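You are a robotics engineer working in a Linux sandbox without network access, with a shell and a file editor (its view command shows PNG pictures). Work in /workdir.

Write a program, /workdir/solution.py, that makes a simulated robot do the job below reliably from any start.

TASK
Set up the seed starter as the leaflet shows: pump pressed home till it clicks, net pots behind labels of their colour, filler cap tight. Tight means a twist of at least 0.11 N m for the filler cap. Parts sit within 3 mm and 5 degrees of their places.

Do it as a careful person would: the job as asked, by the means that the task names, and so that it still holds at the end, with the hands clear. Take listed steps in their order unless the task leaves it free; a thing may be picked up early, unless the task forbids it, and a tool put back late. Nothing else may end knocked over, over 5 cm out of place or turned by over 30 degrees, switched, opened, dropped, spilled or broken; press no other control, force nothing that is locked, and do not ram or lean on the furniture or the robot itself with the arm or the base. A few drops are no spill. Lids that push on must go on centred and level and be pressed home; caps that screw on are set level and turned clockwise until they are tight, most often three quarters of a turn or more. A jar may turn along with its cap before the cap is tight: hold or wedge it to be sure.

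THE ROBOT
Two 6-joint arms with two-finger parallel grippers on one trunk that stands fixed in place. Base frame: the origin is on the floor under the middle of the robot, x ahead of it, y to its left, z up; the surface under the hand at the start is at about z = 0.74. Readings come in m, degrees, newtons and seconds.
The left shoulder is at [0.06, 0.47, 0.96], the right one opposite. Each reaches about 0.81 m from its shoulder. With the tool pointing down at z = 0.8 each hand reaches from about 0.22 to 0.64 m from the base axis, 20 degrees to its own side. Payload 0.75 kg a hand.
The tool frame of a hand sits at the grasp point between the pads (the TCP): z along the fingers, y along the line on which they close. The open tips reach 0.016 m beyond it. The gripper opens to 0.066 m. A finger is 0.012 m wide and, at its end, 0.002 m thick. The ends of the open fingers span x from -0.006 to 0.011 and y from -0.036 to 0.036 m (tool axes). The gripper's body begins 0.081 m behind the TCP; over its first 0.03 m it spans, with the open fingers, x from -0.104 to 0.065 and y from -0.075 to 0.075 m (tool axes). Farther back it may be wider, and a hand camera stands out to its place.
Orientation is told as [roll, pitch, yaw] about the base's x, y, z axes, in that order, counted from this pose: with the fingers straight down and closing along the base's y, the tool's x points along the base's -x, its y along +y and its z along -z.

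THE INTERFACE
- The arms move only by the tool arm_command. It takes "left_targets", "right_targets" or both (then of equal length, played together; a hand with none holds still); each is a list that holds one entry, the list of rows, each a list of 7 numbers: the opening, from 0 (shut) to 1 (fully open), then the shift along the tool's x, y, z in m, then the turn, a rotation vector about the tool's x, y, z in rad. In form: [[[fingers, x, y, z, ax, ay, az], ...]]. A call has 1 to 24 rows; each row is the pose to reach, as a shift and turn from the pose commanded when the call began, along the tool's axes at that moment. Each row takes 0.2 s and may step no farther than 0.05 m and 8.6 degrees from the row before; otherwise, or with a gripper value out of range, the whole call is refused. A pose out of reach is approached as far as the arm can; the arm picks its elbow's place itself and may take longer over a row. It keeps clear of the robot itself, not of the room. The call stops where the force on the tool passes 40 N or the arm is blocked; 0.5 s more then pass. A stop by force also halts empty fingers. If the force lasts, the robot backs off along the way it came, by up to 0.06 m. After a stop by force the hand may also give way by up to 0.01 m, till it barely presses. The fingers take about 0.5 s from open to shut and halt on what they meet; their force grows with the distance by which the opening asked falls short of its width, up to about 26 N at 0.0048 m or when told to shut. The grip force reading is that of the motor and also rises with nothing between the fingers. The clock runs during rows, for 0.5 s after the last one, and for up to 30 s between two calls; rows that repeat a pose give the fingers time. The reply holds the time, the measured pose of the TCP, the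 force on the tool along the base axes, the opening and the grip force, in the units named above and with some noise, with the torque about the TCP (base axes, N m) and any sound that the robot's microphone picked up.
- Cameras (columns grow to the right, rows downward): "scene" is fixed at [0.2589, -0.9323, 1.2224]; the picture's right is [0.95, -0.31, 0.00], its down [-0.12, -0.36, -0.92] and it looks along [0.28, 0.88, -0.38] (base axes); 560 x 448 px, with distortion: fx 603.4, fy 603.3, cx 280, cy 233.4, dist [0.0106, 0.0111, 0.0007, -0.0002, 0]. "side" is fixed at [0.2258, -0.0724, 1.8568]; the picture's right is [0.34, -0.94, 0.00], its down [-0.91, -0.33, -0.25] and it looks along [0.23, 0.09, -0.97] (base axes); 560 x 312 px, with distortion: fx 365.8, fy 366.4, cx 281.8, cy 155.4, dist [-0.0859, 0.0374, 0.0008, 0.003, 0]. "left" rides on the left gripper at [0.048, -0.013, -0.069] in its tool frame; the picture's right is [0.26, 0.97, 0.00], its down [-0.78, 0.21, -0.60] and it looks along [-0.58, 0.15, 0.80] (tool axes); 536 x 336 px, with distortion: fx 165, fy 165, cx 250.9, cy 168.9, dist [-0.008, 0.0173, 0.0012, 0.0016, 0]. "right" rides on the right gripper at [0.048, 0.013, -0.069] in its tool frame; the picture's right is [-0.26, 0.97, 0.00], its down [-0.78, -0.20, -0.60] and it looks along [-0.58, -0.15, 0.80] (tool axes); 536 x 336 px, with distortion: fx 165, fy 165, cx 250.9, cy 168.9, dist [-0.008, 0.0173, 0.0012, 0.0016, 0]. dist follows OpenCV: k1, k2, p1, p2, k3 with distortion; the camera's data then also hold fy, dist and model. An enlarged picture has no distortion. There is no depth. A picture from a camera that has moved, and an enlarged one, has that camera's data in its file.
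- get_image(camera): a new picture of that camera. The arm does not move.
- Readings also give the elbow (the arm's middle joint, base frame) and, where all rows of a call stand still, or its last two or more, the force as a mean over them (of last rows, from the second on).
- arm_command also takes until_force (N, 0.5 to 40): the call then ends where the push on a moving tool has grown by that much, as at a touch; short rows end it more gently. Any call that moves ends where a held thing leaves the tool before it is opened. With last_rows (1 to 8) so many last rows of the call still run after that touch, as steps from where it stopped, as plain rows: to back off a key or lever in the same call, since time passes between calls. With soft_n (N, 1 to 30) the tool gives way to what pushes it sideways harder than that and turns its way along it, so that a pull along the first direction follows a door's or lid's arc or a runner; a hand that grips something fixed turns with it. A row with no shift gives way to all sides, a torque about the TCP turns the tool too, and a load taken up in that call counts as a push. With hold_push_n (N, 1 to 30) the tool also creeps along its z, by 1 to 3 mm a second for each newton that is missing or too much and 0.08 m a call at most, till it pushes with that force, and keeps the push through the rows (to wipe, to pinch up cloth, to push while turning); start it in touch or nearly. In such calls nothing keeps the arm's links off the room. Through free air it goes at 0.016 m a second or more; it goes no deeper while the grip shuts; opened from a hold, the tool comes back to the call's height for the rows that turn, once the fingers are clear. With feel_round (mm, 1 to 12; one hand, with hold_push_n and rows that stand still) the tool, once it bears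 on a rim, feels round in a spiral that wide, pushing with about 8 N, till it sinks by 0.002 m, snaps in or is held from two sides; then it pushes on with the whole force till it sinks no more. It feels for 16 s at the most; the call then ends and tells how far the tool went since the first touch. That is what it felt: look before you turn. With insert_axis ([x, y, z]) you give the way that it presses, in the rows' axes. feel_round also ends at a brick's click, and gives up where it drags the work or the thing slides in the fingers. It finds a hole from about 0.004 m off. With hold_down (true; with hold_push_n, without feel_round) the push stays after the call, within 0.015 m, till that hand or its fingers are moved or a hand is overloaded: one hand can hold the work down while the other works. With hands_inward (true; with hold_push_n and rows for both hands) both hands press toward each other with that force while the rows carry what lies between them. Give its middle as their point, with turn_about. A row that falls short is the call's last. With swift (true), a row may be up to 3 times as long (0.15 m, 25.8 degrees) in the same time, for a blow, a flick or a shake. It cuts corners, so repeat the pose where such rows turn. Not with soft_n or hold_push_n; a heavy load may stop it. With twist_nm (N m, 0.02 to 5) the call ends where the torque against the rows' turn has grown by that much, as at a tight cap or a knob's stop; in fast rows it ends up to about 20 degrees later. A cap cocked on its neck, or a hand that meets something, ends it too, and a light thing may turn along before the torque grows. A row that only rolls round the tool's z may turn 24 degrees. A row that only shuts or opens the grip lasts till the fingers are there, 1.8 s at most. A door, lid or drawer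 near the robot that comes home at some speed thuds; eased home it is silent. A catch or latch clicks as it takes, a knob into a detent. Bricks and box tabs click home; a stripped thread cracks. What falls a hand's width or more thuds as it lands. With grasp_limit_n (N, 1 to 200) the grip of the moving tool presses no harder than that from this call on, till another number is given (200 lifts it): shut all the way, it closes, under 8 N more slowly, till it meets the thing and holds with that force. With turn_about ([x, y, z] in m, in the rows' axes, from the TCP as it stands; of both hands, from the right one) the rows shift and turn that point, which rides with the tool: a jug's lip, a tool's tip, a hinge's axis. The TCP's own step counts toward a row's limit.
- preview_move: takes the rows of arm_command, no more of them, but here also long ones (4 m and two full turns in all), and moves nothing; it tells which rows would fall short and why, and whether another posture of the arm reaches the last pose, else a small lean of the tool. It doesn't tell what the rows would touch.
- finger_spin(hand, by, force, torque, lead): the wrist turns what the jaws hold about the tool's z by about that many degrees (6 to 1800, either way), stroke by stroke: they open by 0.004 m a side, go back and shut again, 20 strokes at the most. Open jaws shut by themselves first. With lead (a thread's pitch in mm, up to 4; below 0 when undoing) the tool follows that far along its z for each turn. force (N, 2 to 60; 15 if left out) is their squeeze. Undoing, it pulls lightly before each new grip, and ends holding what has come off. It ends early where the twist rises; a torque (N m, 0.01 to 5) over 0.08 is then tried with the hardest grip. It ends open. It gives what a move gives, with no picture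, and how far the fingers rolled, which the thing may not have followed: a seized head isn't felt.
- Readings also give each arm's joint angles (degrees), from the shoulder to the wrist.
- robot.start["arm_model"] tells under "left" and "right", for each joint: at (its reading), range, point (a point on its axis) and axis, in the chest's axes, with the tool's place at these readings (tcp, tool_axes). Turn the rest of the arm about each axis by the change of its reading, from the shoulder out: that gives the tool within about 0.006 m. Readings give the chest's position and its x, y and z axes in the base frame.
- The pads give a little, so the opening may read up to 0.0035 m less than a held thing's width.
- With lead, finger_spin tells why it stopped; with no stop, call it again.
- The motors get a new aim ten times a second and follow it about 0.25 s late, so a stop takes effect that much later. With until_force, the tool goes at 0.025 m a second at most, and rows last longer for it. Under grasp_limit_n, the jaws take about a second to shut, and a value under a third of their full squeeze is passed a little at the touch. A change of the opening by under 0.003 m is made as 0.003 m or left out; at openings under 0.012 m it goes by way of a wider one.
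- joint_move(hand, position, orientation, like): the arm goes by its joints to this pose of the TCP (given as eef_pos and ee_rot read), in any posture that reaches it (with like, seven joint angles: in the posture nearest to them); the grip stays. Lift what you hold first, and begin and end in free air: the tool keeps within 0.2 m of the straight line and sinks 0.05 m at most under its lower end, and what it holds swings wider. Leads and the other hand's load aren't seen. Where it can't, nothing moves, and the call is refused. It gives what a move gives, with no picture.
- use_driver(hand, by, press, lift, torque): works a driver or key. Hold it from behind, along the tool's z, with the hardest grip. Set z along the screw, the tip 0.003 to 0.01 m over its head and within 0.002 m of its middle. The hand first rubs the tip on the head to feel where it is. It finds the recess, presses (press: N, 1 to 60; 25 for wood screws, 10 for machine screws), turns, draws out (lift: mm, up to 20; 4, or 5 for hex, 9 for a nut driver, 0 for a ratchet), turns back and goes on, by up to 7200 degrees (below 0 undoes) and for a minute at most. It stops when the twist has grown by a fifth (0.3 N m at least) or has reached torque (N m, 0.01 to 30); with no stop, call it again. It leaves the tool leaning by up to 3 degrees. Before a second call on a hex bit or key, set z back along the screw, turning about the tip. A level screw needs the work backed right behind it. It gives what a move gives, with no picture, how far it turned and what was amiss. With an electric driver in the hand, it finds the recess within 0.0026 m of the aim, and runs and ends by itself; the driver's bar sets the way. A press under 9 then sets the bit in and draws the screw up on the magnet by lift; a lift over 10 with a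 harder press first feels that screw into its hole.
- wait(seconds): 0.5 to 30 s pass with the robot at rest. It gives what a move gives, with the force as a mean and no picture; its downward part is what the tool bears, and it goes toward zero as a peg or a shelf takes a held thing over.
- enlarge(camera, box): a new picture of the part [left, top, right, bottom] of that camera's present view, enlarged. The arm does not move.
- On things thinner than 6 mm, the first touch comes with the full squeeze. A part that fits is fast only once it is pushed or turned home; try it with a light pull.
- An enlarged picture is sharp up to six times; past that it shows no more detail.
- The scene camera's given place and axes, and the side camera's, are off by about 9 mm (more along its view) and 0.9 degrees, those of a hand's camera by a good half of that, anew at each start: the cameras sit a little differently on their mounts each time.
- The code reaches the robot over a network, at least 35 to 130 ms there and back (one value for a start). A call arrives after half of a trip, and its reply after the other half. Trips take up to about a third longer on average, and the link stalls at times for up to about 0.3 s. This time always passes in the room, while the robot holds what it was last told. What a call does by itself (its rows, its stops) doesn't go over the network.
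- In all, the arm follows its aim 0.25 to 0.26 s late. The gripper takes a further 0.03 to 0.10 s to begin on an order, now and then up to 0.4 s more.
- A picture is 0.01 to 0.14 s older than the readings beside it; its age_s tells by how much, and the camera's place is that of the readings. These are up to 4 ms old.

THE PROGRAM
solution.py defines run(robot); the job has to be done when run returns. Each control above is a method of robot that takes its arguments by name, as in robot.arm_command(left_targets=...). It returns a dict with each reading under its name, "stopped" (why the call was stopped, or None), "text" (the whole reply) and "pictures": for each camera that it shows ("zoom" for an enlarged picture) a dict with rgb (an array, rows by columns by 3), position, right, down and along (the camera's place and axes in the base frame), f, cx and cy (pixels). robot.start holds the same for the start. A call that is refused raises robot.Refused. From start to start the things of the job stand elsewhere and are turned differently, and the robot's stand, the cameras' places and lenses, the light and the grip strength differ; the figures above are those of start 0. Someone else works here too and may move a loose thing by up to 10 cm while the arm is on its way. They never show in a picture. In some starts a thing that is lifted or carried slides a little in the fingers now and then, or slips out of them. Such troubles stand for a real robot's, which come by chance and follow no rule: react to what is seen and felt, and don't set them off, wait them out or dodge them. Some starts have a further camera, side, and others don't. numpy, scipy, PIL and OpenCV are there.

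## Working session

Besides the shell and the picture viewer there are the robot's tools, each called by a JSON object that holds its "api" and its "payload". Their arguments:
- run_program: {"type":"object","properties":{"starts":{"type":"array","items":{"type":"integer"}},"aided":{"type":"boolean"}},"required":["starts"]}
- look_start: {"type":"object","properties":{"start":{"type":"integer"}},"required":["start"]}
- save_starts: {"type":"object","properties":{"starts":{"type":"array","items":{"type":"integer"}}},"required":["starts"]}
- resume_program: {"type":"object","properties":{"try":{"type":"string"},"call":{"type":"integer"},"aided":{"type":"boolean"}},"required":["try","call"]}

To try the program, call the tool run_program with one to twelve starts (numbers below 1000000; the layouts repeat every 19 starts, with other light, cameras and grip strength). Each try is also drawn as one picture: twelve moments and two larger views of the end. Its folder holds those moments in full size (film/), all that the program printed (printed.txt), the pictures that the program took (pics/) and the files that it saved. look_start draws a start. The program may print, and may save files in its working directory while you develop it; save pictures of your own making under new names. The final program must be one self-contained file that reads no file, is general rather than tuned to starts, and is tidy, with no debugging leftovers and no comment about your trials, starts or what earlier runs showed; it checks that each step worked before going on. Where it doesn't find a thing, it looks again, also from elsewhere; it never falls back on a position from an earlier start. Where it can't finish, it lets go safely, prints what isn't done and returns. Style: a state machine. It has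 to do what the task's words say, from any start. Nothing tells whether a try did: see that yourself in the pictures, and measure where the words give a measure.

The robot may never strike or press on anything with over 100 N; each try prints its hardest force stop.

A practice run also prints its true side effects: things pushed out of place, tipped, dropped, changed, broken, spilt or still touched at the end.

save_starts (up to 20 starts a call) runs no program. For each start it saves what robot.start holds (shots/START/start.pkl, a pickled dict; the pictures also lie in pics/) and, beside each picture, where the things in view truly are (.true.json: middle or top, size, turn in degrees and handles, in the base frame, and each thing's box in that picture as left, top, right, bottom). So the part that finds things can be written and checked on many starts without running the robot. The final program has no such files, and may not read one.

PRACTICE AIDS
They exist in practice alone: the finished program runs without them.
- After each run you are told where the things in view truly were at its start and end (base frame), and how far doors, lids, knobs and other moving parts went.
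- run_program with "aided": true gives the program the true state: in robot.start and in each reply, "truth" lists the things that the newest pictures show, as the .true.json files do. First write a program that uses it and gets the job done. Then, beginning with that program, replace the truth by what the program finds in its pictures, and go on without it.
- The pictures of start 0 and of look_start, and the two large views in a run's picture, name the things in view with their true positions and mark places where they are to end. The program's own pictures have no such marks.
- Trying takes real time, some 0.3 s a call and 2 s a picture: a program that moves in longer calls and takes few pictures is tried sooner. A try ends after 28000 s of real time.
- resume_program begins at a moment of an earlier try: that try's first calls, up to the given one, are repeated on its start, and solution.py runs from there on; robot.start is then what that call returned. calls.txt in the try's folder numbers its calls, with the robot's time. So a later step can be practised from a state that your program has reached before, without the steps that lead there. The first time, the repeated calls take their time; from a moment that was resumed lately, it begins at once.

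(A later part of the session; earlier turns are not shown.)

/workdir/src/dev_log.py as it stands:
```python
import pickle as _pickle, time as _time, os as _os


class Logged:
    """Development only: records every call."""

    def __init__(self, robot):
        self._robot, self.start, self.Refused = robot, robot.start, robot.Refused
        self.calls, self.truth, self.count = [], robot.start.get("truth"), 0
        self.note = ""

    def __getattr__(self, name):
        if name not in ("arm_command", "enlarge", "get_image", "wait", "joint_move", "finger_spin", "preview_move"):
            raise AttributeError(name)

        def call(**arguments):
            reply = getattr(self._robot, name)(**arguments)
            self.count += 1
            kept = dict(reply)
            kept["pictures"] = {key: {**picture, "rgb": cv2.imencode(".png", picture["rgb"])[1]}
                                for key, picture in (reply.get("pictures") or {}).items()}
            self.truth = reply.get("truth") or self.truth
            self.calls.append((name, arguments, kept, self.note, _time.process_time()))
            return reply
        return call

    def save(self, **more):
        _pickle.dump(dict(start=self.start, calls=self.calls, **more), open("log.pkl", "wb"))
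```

```bash
cd /workdir; wc -l src/*.py; ls runs | tail -30; cat src/build.sh; cat dev/go.sh
```

```text
  2344 src/core.py
    42 src/dev_collect.py
    28 src/dev_log.py
   163 src/dev_run.py
    18 src/dev_x.py
    31 src/m0_head.py
    85 src/m1_geometry.py
   146 src/m2_shapes.py
   201 src/m3_kinds.py
   230 src/m4_arm.py
   159 src/m5_world.py
   133 src/m6_views.py
   175 src/m7_fitting.py
   205 src/m8_finding.py
   182 src/m9_planning.py
   124 src/ma_looking.py
   217 src/mb_handling.py
   432 src/mc_job.py
  4915 total
014_start35
014_start36
015_start19
015_start22
015_start26
015_start27
016_start19
017_start19
018_start19
019_start19
019_start22
019_start26
019_start28
020_start19
020_start26
020_start28
021_start19
021_start22
021_start26
021_start27
021_start32
021_start33
022_start41
022_start43
022_start44
022_start48
022_start50
022_start51
022_start54
022_start55
#!/bin/bash
# build.sh [extra dev files...] -> ../solution.py
cd /workdir/src
python3 - "$@" <<'PY'
import sys,glob
parts=[open(f).read().strip('\n') for f in sorted(glob.glob('m*.py'))]
open('/workdir/src/core.py','w').write('\n\n\n'.join(parts)+'\n')
if sys.argv[1:]!=['core']: open('/workdir/solution.py','w').write('\n\n\n'.join(parts+[open(f).read().strip('\n') for f in sys.argv[1:]])+'\n')
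PY
#!/bin/bash
# go.sh STATEFILE 'stop1,stop2' [extra dev file]
cd /workdir
python3 - "$1" "$2" <<'PY'
import sys,json,glob
json.dump(dict(resume=(glob.glob('/workdir/runs/'+sys.argv[1]+'*')+[''])[0] if sys.argv[1] else '',stop=[s for s in sys.argv[2].split(',') if s],**json.loads(__import__('os').environ.get('OPT','{}')),only=[s for s in __import__('os').environ.get('ONLY','').split(',') if s]),open('/workdir/tmp/dev.json','w'));print(open('/workdir/tmp/dev.json').read())
PY
src/build.sh dev_log.py dev_run.py $3 && python3 -c "import solution"
```

```bash
cd /workdir; cat src/m0*.py src/m1*.py src/m2*.py
```

```text
"""Sets up the seed starter in the order of its leaflet.

The program surveys the table with the hand cameras, calibrates both arms on the tank and
draws the tank to where both hands reach it from above. Then it puts in the pump, deck,
net pots, peat cones, domes, filler cap, lamp post and hood. Each step is a state of the
machine in Job; a part counts as fitted only when a picture shows it in its place.

Lengths are in metres and angles in radians; shapes and grips are given in millimetres.
"""
from dataclasses import dataclass, field, replace
from functools import cached_property

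import cv2
import numpy as np
from scipy.spatial import ConvexHull
from scipy.spatial.transform import Rotation

MM = 0.001
DEG = np.pi / 180
X, Y, Z = 0, 1, 2
UP = np.array([0.0, 0.0, 1.0])
TABLE_TOP = 0.74
MAT_TOP = 0.748


class Trouble(Exception):
    """A step did not work; the state machine surveys the table anew and retries."""


class Misfit(Trouble):
    """A part did not go into its place as it should, though everything is where it is believed to be."""
# ------------------------------------------------------------------------------ geometry
# Poses are 4 x 4 matrices. All helpers also take stacks of their arguments.

def shift(offset):
    offset = np.asarray(offset, float)
    pose = np.zeros(offset.shape[:-1] + (4, 4)) + np.eye(4)
    pose[..., :3, 3] = offset
    return pose


def about(axis, angle):
    angle = np.asarray(angle, float)
    i, j = (axis + 1) % 3, (axis + 2) % 3
    pose = np.zeros(angle.shape + (4, 4)) + np.eye(4)
    pose[..., i, i] = pose[..., j, j] = np.cos(angle)
    pose[..., j, i] = np.sin(angle)
    pose[..., i, j] = -pose[..., j, i]
    return pose


def rigid(motion):
    """The pose for six numbers: a shift and a rotation vector."""
    motion = np.asarray(motion, float)
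    angle = length(motion[..., 3:])[..., None, None] / np.pi
    cross = np.cross(np.eye(3), motion[..., None, 3:])
    pose = shift(motion[..., :3])
    pose[..., :3, :3] += np.sinc(angle) * cross + np.sinc(angle / 2) ** 2 / 2 * cross @ cross
    return pose


def motion_of(pose):
    turn = Rotation.from_matrix(pose[..., :3, :3].reshape(-1, 3, 3)).as_rotvec()
    return np.concatenate([pose[..., :3, 3], turn.reshape(pose.shape[:-2] + (3,))], -1)


def inverse(pose):
    result = np.zeros_like(pose) + np.eye(4)
    result[..., :3, :3] = np.swapaxes(pose[..., :3, :3], -1, -2)
    result[..., :3, 3] = -np.einsum("...ji,...j->...i", pose[..., :3, :3], pose[..., :3, 3])
    return result


def transport(pose):
    """The matrix that turns a small motion in the outer frame into the same motion in the pose's frame."""
    back = pose[:3, :3].T
    return np.block([[back, -back @ np.cross(np.eye(3), pose[:3, 3])], [np.zeros((3, 3)), back]])


def apply(pose, points):
    moved = np.atleast_2d(points) @ np.swapaxes(pose[..., :3, :3], -1, -2) + pose[..., None, :3, 3]
    return moved[..., 0, :] if np.ndim(points) == 1 else moved


def length(vector):
    return np.sqrt(np.einsum("...i,...i->...", vector, vector))


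def unit(vector):
    return vector / (length(vector)[..., None] + 1e-12)


def wrap(angle):
    return (angle + np.pi) % (2 * np.pi) - np.pi


def yaw_of(pose):
    return np.arctan2(pose[..., 1, 0], pose[..., 0, 0])


def lean_of(pose):
    """The angle between the pose's z axis and the vertical."""
    return np.arccos(np.clip(pose[..., 2, 2], -1, 1))


def planar(x, y, z, yaw):
    return shift(np.stack(np.broadcast_arrays(x, y, z), -1)) @ about(Z, yaw)


def grid(*axes):
    """Every combination of the given values, one per row."""
    return np.stack(np.meshgrid(*axes, indexing="ij"), -1).reshape(-1, len(axes))


def full_turn(steps):
    return np.arange(steps) * 2 * np.pi / steps
# -------------------------------------------------------------------------------- shapes

def section(half_x, half_y, radius, z, x=0.0, y=0.0, corners=32):
    """A level rounded rectangle, as a ring of points."""
    angle = full_turn(corners) + np.pi / corners
    way = np.c_[np.cos(angle), np.sin(angle)]
    reach = radius if radius >= max(half_x, half_y) else radius / np.cos(np.pi / corners)
    flat = np.sign(way) * [half_x - radius, half_y - radius] + reach * way + [x, y]
    return np.c_[flat, np.full(corners, z)] * MM


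def lathe(profile, x=0.0, y=0.0):
    return [section(radius, radius, radius, z, x, y) for radius, z in profile]


def loft(profile, x=0.0, y=0.0, corners=32):
    return [section(*level, x, y, corners) for level in profile]


def closed(rings):
    return [0 * rings[0] + rings[0].mean(0), *rings, 0 * rings[-1] + rings[-1].mean(0)]


class Mesh:
    """Surfaces through rings of points, and the edges of them that a camera sees."""

    def __init__(self, surfaces, painted=()):
        vertices, faces, edges = [], [], []
        first = face = 0
        for rings in surfaces:
            count = len(rings[0])
            this = np.arange(count)
            after = (this + 1) % count
            for level, ring in enumerate(rings[:-1]):
                low, high = first + level * count, first + (level + 1) * count
                faces.append(np.c_[low + this, low + after, high + after, high + this])
                edges.append(np.c_[low + after, high + after, face + this, face + after, 0 * this])
                if level:
                    drawn = 0 * this + any(ring is line for line in painted)
                    edges.append(np.c_[low + this, low + after, face - count + this, face + this, drawn])
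                face += count
            vertices += rings
            first += len(rings) * count
        self.vertices, self.edges = np.vstack(vertices), np.vstack(edges)
        self.quads = self.vertices[np.vstack(faces)]
        self.middles = self.quads.mean(1)
        self.normals = unit(np.cross(self.quads[:, 2] - self.quads[:, 0], self.quads[:, 3] - self.quads[:, 1]))
        self.centre = (self.vertices.min(0) + self.vertices.max(0)) / 2
        self.radius = length(self.vertices - self.centre).max()

    def facing(self, eye):
        return np.einsum("ij,ij->i", eye - self.middles, self.normals) > 0

    def hides(self, eye, points):
        """Which of the points lie behind the mesh as seen from the eye."""
        rays, distance = unit(points - eye), length(points - eye)
        hidden = length(np.cross(rays, self.centre - eye)) < self.radius
        if hidden.any():
            front = self.facing(eye)
            quads, normals = self.quads[front] - eye, self.normals[front]
            sides = np.cross(quads, np.roll(quads, -1, 1)).reshape(-1, 3)
            inside = (rays[hidden] @ sides.T).reshape(hidden.sum(), -1, 4).max(2) <= 1e-12
            depth = np.einsum("ij,ij->i", self.middles[front] - eye, normals)
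            depth = depth / np.minimum(rays[hidden] @ normals.T, -1e-9)
            hidden[hidden] = (inside & (depth < distance[hidden, None] - 0.7 * MM)).any(1)
        return hidden

    def outline(self, eye, spacing):
        """Points on the visible outline, that far apart in angle, and their outward normals."""
        front = self.facing(eye)
        one, other = front[self.edges[:, 2]], front[self.edges[:, 3]]
        seen = (one != other) | (one & (self.edges[:, 4] > 0))
        edges = self.edges[seen]
        start, span = self.vertices[edges[:, 0]], self.vertices[edges[:, 1]] - self.vertices[edges[:, 0]]
        ray = start + span / 2 - eye
        steps = length(np.cross(span, ray)) / length(ray) ** 2 / spacing
        before = np.r_[0, np.cumsum(steps)]
        place = np.arange(0.5, before[-1], max(1, before[-1] / 900))
        index = np.searchsorted(before, place) - 1
        points = start[index] + span[index] * ((place - before[index]) / steps[index])[:, None]
        normals = unit(np.cross(span[index], points - eye))
        inner = self.middles[np.where(other[seen], edges[:, 3], edges[:, 2])[index]]
        normals *= np.sign(np.einsum("ij,ij->i", points - inner, normals))[:, None]
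        clear = ~self.hides(eye, points + 0.1 * MM * normals)
        return points[clear], normals[clear]


def block(half_x, half_y, radius, bottom, top, x=0.0, y=0.0):
    """An upright prism with rounded corners: its middle, half sizes and corner radius."""
    return np.array([x, y, (bottom + top) / 2, half_x, half_y, (top - bottom) / 2, radius]) * MM


def rod(radius, bottom, top, x=0.0, y=0.0):
    return block(radius, radius, radius, bottom, top, x, y)


def block_distance(solid, points):
    """The signed distance of points from a block, both in the same frame."""
    beyond = np.abs(points - solid[:3]) - solid[3:6]
    x, y, z = beyond[..., X] + solid[6], beyond[..., Y] + solid[6], beyond[..., Z]
    flat = np.hypot(np.maximum(x, 0), np.maximum(y, 0)) + np.minimum(np.maximum(x, y), 0) - solid[6]
    return np.hypot(np.maximum(flat, 0), np.maximum(z, 0)) + np.minimum(np.maximum(flat, z), 0)


def block_points(solids, spacing):
    """Points spread over the surfaces of blocks."""
    found = []
    for solid in solids:
        points = grid(*[np.linspace(-half, half, int(2 * half / spacing) + 2) for half in solid[3:6]])
        points = points[(np.abs(points) > solid[3:6] - 1e-6).any(1)]
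        core = np.clip(points[:, :2], solid[6] - solid[3:5], solid[3:5] - solid[6])
        rim = points[:, :2] - core
        points[:, :2] = core + unit(rim) * np.minimum(length(rim), solid[6])[:, None]
        found.append(points + solid[:3])
    return np.vstack(found)


def finger_rings(side, opening, swell=0.0, levels=None):
    """One finger in the hand's frame, whose origin lies between the two fingertips."""
    depth, back, front, inner, outer = np.array(FINGER, float).T
    rings = []
    for level in depth[::-1] if levels is None else levels:
        low, high, near, far = (np.interp(level, depth, edge) for edge in (back, front, inner, outer))
        rings.append(section((high - low) / 2 + swell, (far - near) / 2 + swell, 0, swell - level,
                             (high + low) / 2, side * (opening / MM + near + far) / 2, 4))
    return rings


def finger_mesh(opening, swell=0.0):
    return Mesh([closed(finger_rings(side, opening, swell)) for side in (1, -1)])


def finger_points(opening):
    corners = np.array([finger_rings(side, opening, levels=(0, 5, 10, 17, 25, 35, 47, 60, 72, 88))
                        for side in (1, -1)])
    return np.stack([corners, (corners + np.roll(corners, 1, 2)) / 2]).reshape(-1, 3)


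# Per depth behind the tip: the finger's extent along x, and its inner and outer face.
FINGER = [(0, -5.1, 5.1, 0, 1.9), (48, -23.8, 14.7, 5.1, 23.2), (60, -29.8, 24.2, 6.7, 25.9),
          (70, -29.8, 24.2, 7.7, 25.9), (74, -24, 16, 7.7, 25.9), (91, -24, 16, 7.7, 25.9)]
BODY_SWELL = 8 * MM
BODY_POINTS = block_points([block(20, 69, 0, -116, -96, -4), block(8, 18, 0, -100, -86, 45),
                            block(28, 19, 0, -150, -112, -78), rod(26, -230, -140)], 24 * MM)
HAND_CORNERS = np.vstack([finger_points(0.0), finger_points(20 * MM), BODY_POINTS])
HAND_CORNERS = HAND_CORNERS[ConvexHull(HAND_CORNERS).vertices]
```

```bash
cd /workdir; cat src/m3*.py src/m5*.py
```

```text
# ------------------------------------------------------------------- the parts of the kit

@dataclass(eq=False)
class Grip:
    """A way to hold a part: the hand's pose in the part's frame."""
    pose: np.ndarray
    width: float
    cost: float = 0.0
    fits: bool = True


def grips_across(axis, width, point, leans, beyond=2.0, cost=0.0, fits=True):
    """Grips that close along an axis of the part, leaning about it, with the camera on either side."""
    closing = {X: about(Z, np.pi / 2), Y: np.eye(4), Z: about(X, np.pi / 2)}[axis]
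    return [Grip(shift(np.array(point) * MM) @ closing @ about(Y, np.pi + lean * DEG) @ shift(UP * beyond * MM)
                 @ about(Z, side), width * MM, cost, fits) for lean in leans for side in (0, np.pi)]


@dataclass(eq=False)
class Kind:
    """A kind of part. Its frame has z up and its origin at the foot, as the part is fitted."""
    name: str
    colours: list
    mesh: Mesh
    solids: list
    rests: list
    grips: list = field(default_factory=list)
    symmetry: int = 0
    squeeze: float = 200.0
    mass: float = 0.02

    def __post_init__(self):
        self.points = block_points(self.solids, 11 * MM)
        lowest = [apply(rest, self.mesh.vertices)[:, Z].min() for rest in self.rests]
        self.rests = [shift(-np.r_[apply(rest, self.mesh.centre)[:2], low]) @ rest
                      for rest, low in zip(self.rests, lowest)]
        self.grips = [grip for grip in self.grips if self.suits(grip)]

    def suits(self, grip):
        """Whether the hand meets the part only with its fingertips."""
        points = apply(grip.pose, np.vstack([finger_points(grip.width), BODY_POINTS]))
        distance = np.min([block_distance(solid, points) for solid in self.solids], 0)
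        return distance.min() > -1.6 * MM and distance[-len(BODY_POINTS):].min() > BODY_SWELL + 5 * MM

    @property
    def twins(self):
        """The turns about z that leave the part as it is; symmetry 0 stands for a round part."""
        return about(Z, full_turn(self.symmetry or 24))

    def yaws(self, rest):
        """Yaws, finely enough spaced for a search, in which the part looks different as it rests."""
        steps = 2 * int(self.mesh.radius / 0.007 + 7)
        if abs(rest[2, 2]) < 0.9:
            return full_turn(steps)
        return full_turn(steps)[:steps // self.symmetry if self.symmetry else 1]


STANDING, INVERTED = np.eye(4), about(X, np.pi)
HOLE_PITCH, OPENING_Y, TANK_TOP = 63.7, -22.0, 62.0
PUMP_SEAT, NECK, SOCKET = (32.0, OPENING_Y), (-88.0, 38.0), (0.0, 44.0)
POT_COLOURS = ("green", "purple", "orange")
SIDEWAYS = (0, 10, 20, 30, 45, 60, 75, 90, 105, 120, 135, 150, 165, 180)
LEANS = (0, 10, -10, 20, -20, 32, -32, 45, -45)
ALL_ROUND = range(0, 360, 15)


def lying(degrees=90):
    return about(Y, degrees * DEG)


def tank_kind():
    body = closed(loft([(122.3, 61.3, 7.6, 0), (125, 64, 10.3, 2.7), (125, 64, 10.3, 61.8), (124.8, 63.8, 10, 62)]))
    body[-1:] = loft([(95.1, 24.1, 0.3, 62), (95.1, 24.1, 0.3, 58.2)], 0, OPENING_Y) + loft(
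        [(120, 59, 5, 58.2), (120, 59, 5, 3), (0, 0, 0, 3)])
    socket = loft([(15.05, 11.2, 1, 62), (15.05, 11.2, 1, 86), (11.35, 7.35, 0.3, 86), (11.35, 7.35, 0.3, 62),
                   (0, 0, 0, 62)], *SOCKET, 12)
    neck = lathe([(12.8, 62), (12.8, 71.8), (9, 71.8), (9, 62), (0, 62)], *NECK)
    seat = lathe([(16.4, 7.19), (15.9, 7.2), (0, 7.2)], *PUMP_SEAT)
    solids = [block(125, 64, 10, 0, 6), block(125, 9, 5, 0, 62, 0, -55), block(125, 31, 10, 0, 62, 0, 33),
              block(15, 64, 10, 0, 62, 110), block(15, 64, 10, 0, 62, -110),
              block(15, 11.2, 1, 62, 86, *SOCKET), rod(12.8, 62, 72, *NECK)]
    leans = (*LEANS, 58, -58)
    grips = grips_across(X, 30, (*SOCKET, 72), leans) + grips_across(Y, 22.4, (*SOCKET, 72), leans)
    for x in (0, -55, 55):
        grips += grips_across(Y, 18, (x, -55, 52), leans, cost=6.0 if x else 1.0)
    for x, y in grid([-110, 110], [-34, -10]):
        grips += grips_across(X, 30, (x, y, 56), (32, -32, 45, -45, 58, -58), cost=7.0)
    for turn in shift(np.r_[NECK, 67] * MM) @ about(Z, full_turn(12)):
        grips += [replace(grip, pose=turn @ grip.pose) for grip in grips_across(Y, 25.6, (0, 0, 0), (32, 45, 58), 0.0, 7.0)]
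    return Kind("tank", ["pale"], Mesh([body, socket, neck, seat], [seat[1]]), solids, [STANDING], grips, 1)


def pump_kind():
    mesh = Mesh([closed(lathe([(15, 0), (15, 17), (12.2, 19.7), (6.55, 19.7), (6.55, 46), (5.5, 47)]))])
    grips = (grips_across(Y, 13, (0, 0, 29), SIDEWAYS[:10]) + grips_across(Y, 13, (0, 0, 38), (0, 10, 20), cost=1.0)
             + grips_across(Y, 30, (0, 0, 9), SIDEWAYS[4:], fits=False)
             + grips_across(Z, 47, (0, 0, 23.5), (0,), cost=1.0, fits=False))
    return Kind("pump", ["blue", "pale"], mesh, [rod(15, 0, 20), rod(6.5, 20, 47)], [STANDING, lying(), lying(106)], grips)


def deck_kind():
    plate = closed(loft([(94.5, 23.5, 1, 0), (94.5, 23.5, 1, 6.5), (99.6, 28.5, 6.5, 6.5), (99.6, 28.5, 6.5, 16.5)]))
    holes = [lathe([(17.9, 16.51), (17.4, 16.52), (0, 16.53)], place * HOLE_PITCH) for place in (-1, 0, 1)]
    solids = [block(99.6, 5.5, 3, 0, 16.5, 0, y) for y in (-23, 23)] + [
        block(half, 28.5, 3, 0, 16.5, x) for x, half in ((-90.3, 9.3), (-31.8, 14.4), (31.8, 14.4), (90.3, 9.3))]
    grips = grips_across(Y, 57, (0, 0, 11.5), LEANS, 1.5) + grips_across(
        X, 30, (HOLE_PITCH / 2, 0, 9), LEANS[:7], cost=3.0)
    return Kind("deck", ["pale"], Mesh([plate, *holes], [hole[1] for hole in holes]), solids, [STANDING], grips, 2,
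                mass=0.08)


def pot_kind(colour):
    mesh = Mesh([closed(lathe([(14, 0), (16.9, 32), (20, 32), (20, 43), (19, 44), (15.9, 44), (12, 3)]))])
    grips = grips_across(Y, 40, (0, 0, 38), SIDEWAYS[:8], 1.0) + grips_across(
        Y, 31, (0, 0, 14), SIDEWAYS[5:], fits=False) + grips_across(Z, 44, (0, 0, 22), (0,), cost=2.0, fits=False)
    return Kind(colour + " net pot", [colour], mesh, [rod(15, 0, 16), rod(16.5, 16, 32), rod(20, 32, 44)],
                [STANDING, lying(79.4), INVERTED], grips, squeeze=14.0)


def cone_kind():
    rings = closed(lathe([(10.8, 0), (13.45, 45.8), (11.6, 47.6), (3.1, 47.6)]))
    grips = (grips_across(Y, 26.4, (0, 0, 39.5), SIDEWAYS[:8], 1.0) + grips_across(Y, 26.7, (0, 0, 44), (0,), 1.0, 6.0)
             + grips_across(Y, 24, (0, 0, 20), SIDEWAYS[4:], fits=False)
             + grips_across(Z, 47.6, (0, 0, 23.8), (0,), cost=1.0, fits=False))
    return Kind("peat cone", ["brown"], Mesh([rings], [rings[-2]]), [rod(12, 0, 24), rod(13.4, 24, 47.6)],
                [STANDING, lying(86.7), INVERTED], grips, squeeze=6.0)


def dome_kind():
    mesh = Mesh([closed(lathe([(24, 0), (23.4, 31), (22, 35), (8, 36.5)]))])
    return Kind("dome", ["pale"], mesh, [rod(24, 0, 37)], [STANDING, lying(91), INVERTED],
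                grips_across(Y, 47.5, (0, 0, 20), SIDEWAYS), squeeze=8.0)


def cap_kind():
    mesh = Mesh([closed(lathe([(13.6, 13), (13.6, 0), (16.9, 0), (16.9, 15), (15.9, 16)]))])
    grips = grips_across(Y, 34, (0, 0, 7), (0,), 1.0) + grips_across(
        Y, 34, (0, 0, 8), SIDEWAYS[1:], 1.0, fits=False)
    return Kind("filler cap", ["blue"], mesh, [rod(17, 0, 16)], [STANDING, lying(), INVERTED], grips)


def post_kind():
    mesh = Mesh([closed(loft([(10.95, 7, 1, 0), (10.95, 7, 1, 118), (7.9, 5, 1, 118), (7.9, 5, 1, 142)], corners=12))])
    leans = [lean for lean in range(-135, 136, 15)]
    grips = [grip for axis, width, cost in ((Y, 14, 0.0), (X, 22, 0.3))
             for height, extra in ((75, 0.0), (100, 0.5))
             for grip in grips_across(axis, width, (0, 0, height), leans, 4.0, cost + extra)]
    return Kind("lamp post", ["pale"], mesh, [block(11, 7, 1, 0, 118), block(8, 5, 1, 118, 142)],
                [STANDING, about(X, np.pi / 2), lying()], grips, 2, mass=0.06)


def hood_kind():
    lamp = closed(loft([(95, 28, 12.4, 1), (95, 28, 12.4, 16)], 0, -66))
    socket = loft([(11, 8, 1, 1), (14.25, 11.1, 1.5, 1), (14.25, 11.1, 1.5, 23), (8.3, 5.4, 0.8, 23),
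                   (8.3, 5.4, 0.8, 1), (11, 8, 1, 1)], corners=12)
    arm = closed(loft([(11.8, 14.5, 0, 5), (11.8, 14.5, 0, 12.5)], 0, -24.5, 4))
    solids = [block(95, 28, 12, 0, 16, 0, -66), block(14.25, 11.1, 1, 0, 23), block(11.8, 14.5, 0, 0, 12.5, 0, -24.5)]
    leans = (*LEANS, 58, -58)
    grips = (grips_across(Y, 22.2, (0, 0, 18), leans, 2.0) + grips_across(Y, 56, (0, -66, 9), leans, 1.0, 4.0)
             + grips_across(X, 23.6, (0, -24, 7), leans, cost=1.0, fits=False)
             + grips_across(X, 28.5, (0, 0, 17), leans, cost=2.0, fits=False))
    return Kind("lamp hood", ["pale"], Mesh([lamp, socket, arm]), solids, [STANDING], grips, 1, mass=0.12)


TANK, PUMP, DECK, CONE, DOME = tank_kind(), pump_kind(), deck_kind(), cone_kind(), dome_kind()
CAP, POST, HOOD = cap_kind(), post_kind(), hood_kind()
POTS = {colour: pot_kind(colour) for colour in POT_COLOURS}


@dataclass(eq=False)
class Slot:
    """A part's place in the tank's frame.

    The part enters its seat at the height `mouth` above that place and is free of the tank at `rise`.
    Where the fingers lack room, they may let it slide the last `drop` into its seat.
    """
    kind: Kind
    pose: np.ndarray
    mouth: float
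    rise: float
    drop: float
    thing: object = None
    secured: bool = False


# The hood's weight takes up the play of the post in its socket and its own on the post.
HOOD_DROOP = shift([0, -3.8 * MM, 0]) @ about(X, 4 * DEG)


def leaflet_slots(labels):
    """The places of all parts in the leaflet's order, given the colours of the labels along the tank's x axis."""
    holes = [(place * HOLE_PITCH, OPENING_Y) for place in (-1, 0, 1)]
    rows = [(PUMP, PUMP_SEAT, 7, 10, 72, 0), (DECK, (0, OPENING_Y), 56, 6, 28, 2),
            *[(POTS[colour], hole, 41, 32, 58, 8) for colour, hole in zip(labels, holes)],
            *[(CONE, hole, 44, 41, 60, 12) for hole in holes], *[(DOME, hole, 73, 19, 45, 0) for hole in holes],
            (CAP, NECK, 62, 10, 32, 0), (POST, SOCKET, 62, 24, 45, 0), (HOOD, SOCKET, 180, 23, 42, 0)]
    return [Slot(kind, shift(np.r_[place, height] * MM), *np.multiply(heights, MM)) for kind, place, height, *heights in rows]


# The order in which parts are searched for: those that are easy to tell come first.
KIT = [HOOD, DECK, *POTS.values(), CAP, PUMP, DOME, DOME, DOME, CONE, CONE, CONE, POST]
# ----------------------------------------------------------------------------- the world

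FAR = 50 * MM
CELL = 2.5 * MM
CELLS = grid(np.arange(252) * CELL + 0.19, np.arange(-248, 248) * CELL, [0.0]).reshape(252, -1, 3)


@dataclass(eq=False)
class Obstacle:
    solids: list
    pose: np.ndarray

    def distance(self, points):
        """The signed distance of points from the obstacle, but no more than FAR."""
        local = apply(inverse(self.pose), points)
        solids = np.array(self.solids)
        low, high = (solids[:, :3] - solids[:, 3:6]).min(0) - FAR, (solids[:, :3] + solids[:, 3:6]).max(0) + FAR
        near = ((local > low) & (local < high)).all(-1)
        distance = np.full(near.shape, FAR)
        if near.any():
            distance[near] = np.minimum(np.min([block_distance(solid, local[near]) for solid in solids], 0), FAR)
        return distance


class Thing(Obstacle):
    """A part of the kit, where it is believed to be."""

    def __init__(self, kind, pose):
        super().__init__(kind.solids, pose)
        self.kind, self.riders = kind, []

    def move_to(self, pose):
        """Changes the pose, and that of the parts which are fitted to this one."""
        for rider in self.riders:
            rider.pose = pose @ inverse(self.pose) @ rider.pose
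        self.pose = pose

    @property
    def centre(self):
        return apply(self.pose, self.kind.mesh.centre)

    @property
    def points(self):
        return apply(self.pose, self.kind.points)


TABLE = Obstacle([block(400, 900, 0, 500, TABLE_TOP / MM, 600)], np.eye(4))
ROBOT_BASE = Obstacle([block(200, 700, 0, 700, 775), block(120, 700, 0, 700, 1300)], np.eye(4))
UNSURVEYED = Obstacle([block(400, 800, 0, 700, 895, 600), block(100, 800, 0, 700, 1100, 800)], np.eye(4))
POST_HOLDER = [block(20, 16, 0, 0, 14)]
HAND_SOLIDS = [block(30, 58, 20, -90, 0), block(80, 75, 40, -150, -85, -28), rod(40, -250, -150)]
FOREARM_RADIUS = 45 * MM


class World:
    """What stands on the table, and how much room it leaves to the arms."""

    def __init__(self, arms):
        self.arms = arms
        self.things, self.holders = [], []
        self.fixtures = [TABLE, ROBOT_BASE, UNSURVEYED]
        self.mat = None
        self.table = np.ones(CELLS.shape[:2], bool)

    def over_mat(self, points):
        """How far within the mat's edge points lie, seen from above."""
        local = apply(inverse(self.mat.pose), points)
        return (self.mat.solids[0][3:5] - np.abs(local[..., :2])).min(-1)

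    def ground(self, points, bearers=()):
        """The height of the mat or table under points, or of some upright things that stand there."""
        height = np.where(self.over_mat(points) > 0, MAT_TOP, TABLE_TOP) if self.mat else MAT_TOP + 0 * points[..., Z]
        for bearer in bearers:
            local = apply(inverse(bearer.pose), points) * [1, 1, 0]
            for solid in bearer.solids:
                under = block_distance(solid, local + solid[Z] * UP) < 0
                height = np.where(under, np.maximum(height, bearer.pose[Z, 3] + solid[Z] + solid[5]), height)
        return height

    def rests_level(self, kind, pose, margin=0.0):
        """Whether a part lies wholly on the mat or wholly beside it."""
        over = self.over_mat(apply(pose, kind.points))
        return (over.min(-1) > margin) | (over.max(-1) < -margin)

    def settled(self, kind, pose):
        """The pose in which a part comes to rest there; across the mat's edge it may tip."""
        weight = apply(pose, kind.points.mean(0))
        angles = np.arange(-18, 19, 1.5) * DEG if self.mat and not self.rests_level(kind, pose) else [0.0]
        turns = grid([0], [0], [0], angles, angles, [0])
        poses = shift(weight) @ rigid(turns) @ shift(-weight) @ pose
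        points = apply(poses, kind.mesh.vertices if len(turns) == 1 else kind.points)
        rises = (self.ground(points) - points[..., Z]).max(1)
        best = np.argmin(rises + 0.002 * length(turns))
        return shift(rises[best] * UP) @ poses[best]

    def others(self, thing):
        return [other for other in self.things if other is not thing]

    def holder(self, thing):
        return next((arm for arm in self.arms if arm.held is thing), None)

    def obstacles(self, ignore=()):
        limbs = [limb for arm in self.arms if arm not in ignore
                 for limb in (Obstacle(HAND_SOLIDS, arm.hand()), Obstacle([rod(45, 0, 300)], arm.forearm()))]
        return [obstacle for obstacle in self.fixtures + self.holders + self.things + limbs if obstacle not in ignore]

    def rooms(self, arm, joints, opening=None, ignore=()):
        """Per obstacle and set of joints, the distance from the arm; with its load, unless an opening is given."""
        own = [finger_points(max(arm.width, arm.opening) if opening is None else opening), BODY_POINTS]
        if arm.held and opening is None:
            own.append(apply(arm.hold, arm.held.kind.points))
        forearm = apply(arm.forearm(joints), np.outer([0.2, 0.25, 0.3], UP))
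        points = np.concatenate([forearm, apply(arm.hand(joints), np.vstack(own))], -2)
        swell = np.zeros(points.shape[-2])
        swell[:3], swell[3 + len(own[0]):][:len(BODY_POINTS)] = FOREARM_RADIUS, BODY_SWELL
        distances = [obstacle.distance(points) for obstacle in self.obstacles((*ignore, arm, arm.held))]
        return np.array([np.where(distance < FAR, distance - swell, FAR).min(-1) for distance in distances])

    def room(self, arm, joints, opening=None, ignore=()):
        return self.rooms(arm, joints, opening, ignore).min(0)

    def route(self, arm, goal, margin=22 * MM):
        """Joint angles that lead to the goal, with the shoulder raised as far as the way needs; or None."""
        best, best_room = None, -np.inf
        for lift in np.array([0, 4, 8, 13, 19, 26, 35]) * DEG:
            ends = [arm.joints, goal]
            raised = [end - np.eye(6)[1] * np.clip(end[1] - JOINTS_LOW[1], 0, lift) for end in ends]
            path = joint_path(arm, [ends[0], *raised, ends[1]])
            room = self.room(arm, path)
            along = np.r_[0, np.cumsum(length(np.diff(arm.hand(path)[:, :3, 3], axis=0)))]
            needed = np.minimum(margin, np.minimum(room[0] + 0.15 * along, room[-1] + 0.15 * (along[-1] - along)))
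            spare = (room - needed).min()
            if spare > -3 * MM:
                return path[1:]
            if spare > best_room and room.min() > min(6 * MM, room[0] - MM, room[-1] - MM):
                best, best_room = path[1:], spare
        return best

    def travel(self, arm, goal):
        """Takes the arm through free air to the given joint angles."""
        arm.regain_aim()
        path = self.route(arm, goal)
        if path is None:
            raise Trouble(f"no free way for the {arm.side} arm")
        arm.bias = np.zeros(6)
        if arm.follow(path, rest=1):
            raise Trouble(f"the {arm.side} arm was stopped on its way: {arm.reply['stopped']}")


def joint_path(arm, corners):
    """Joint angles along straight lines between corners, a row apart; slower downward, where a hit would be hard."""
    path = [corners[0]]
    for start, end in zip(corners, corners[1:]):
        hands = arm.hand(np.linspace(start, end, 9))
        steps = pose_change(hands[:-1], hands[1:])
        rows = np.max([length(steps[:, :3]) / (28 * MM if arm.held else 36 * MM), -steps[:, Z] / (15 * MM),
                       length(steps[:, 3:]) / (7.5 * DEG)])
        path += list(np.linspace(start, end, int(np.ceil(8 * rows - 1e-6)) + 1)[1:])
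    return np.array(path + [corners[-1]] * (len(path) == 1))
```

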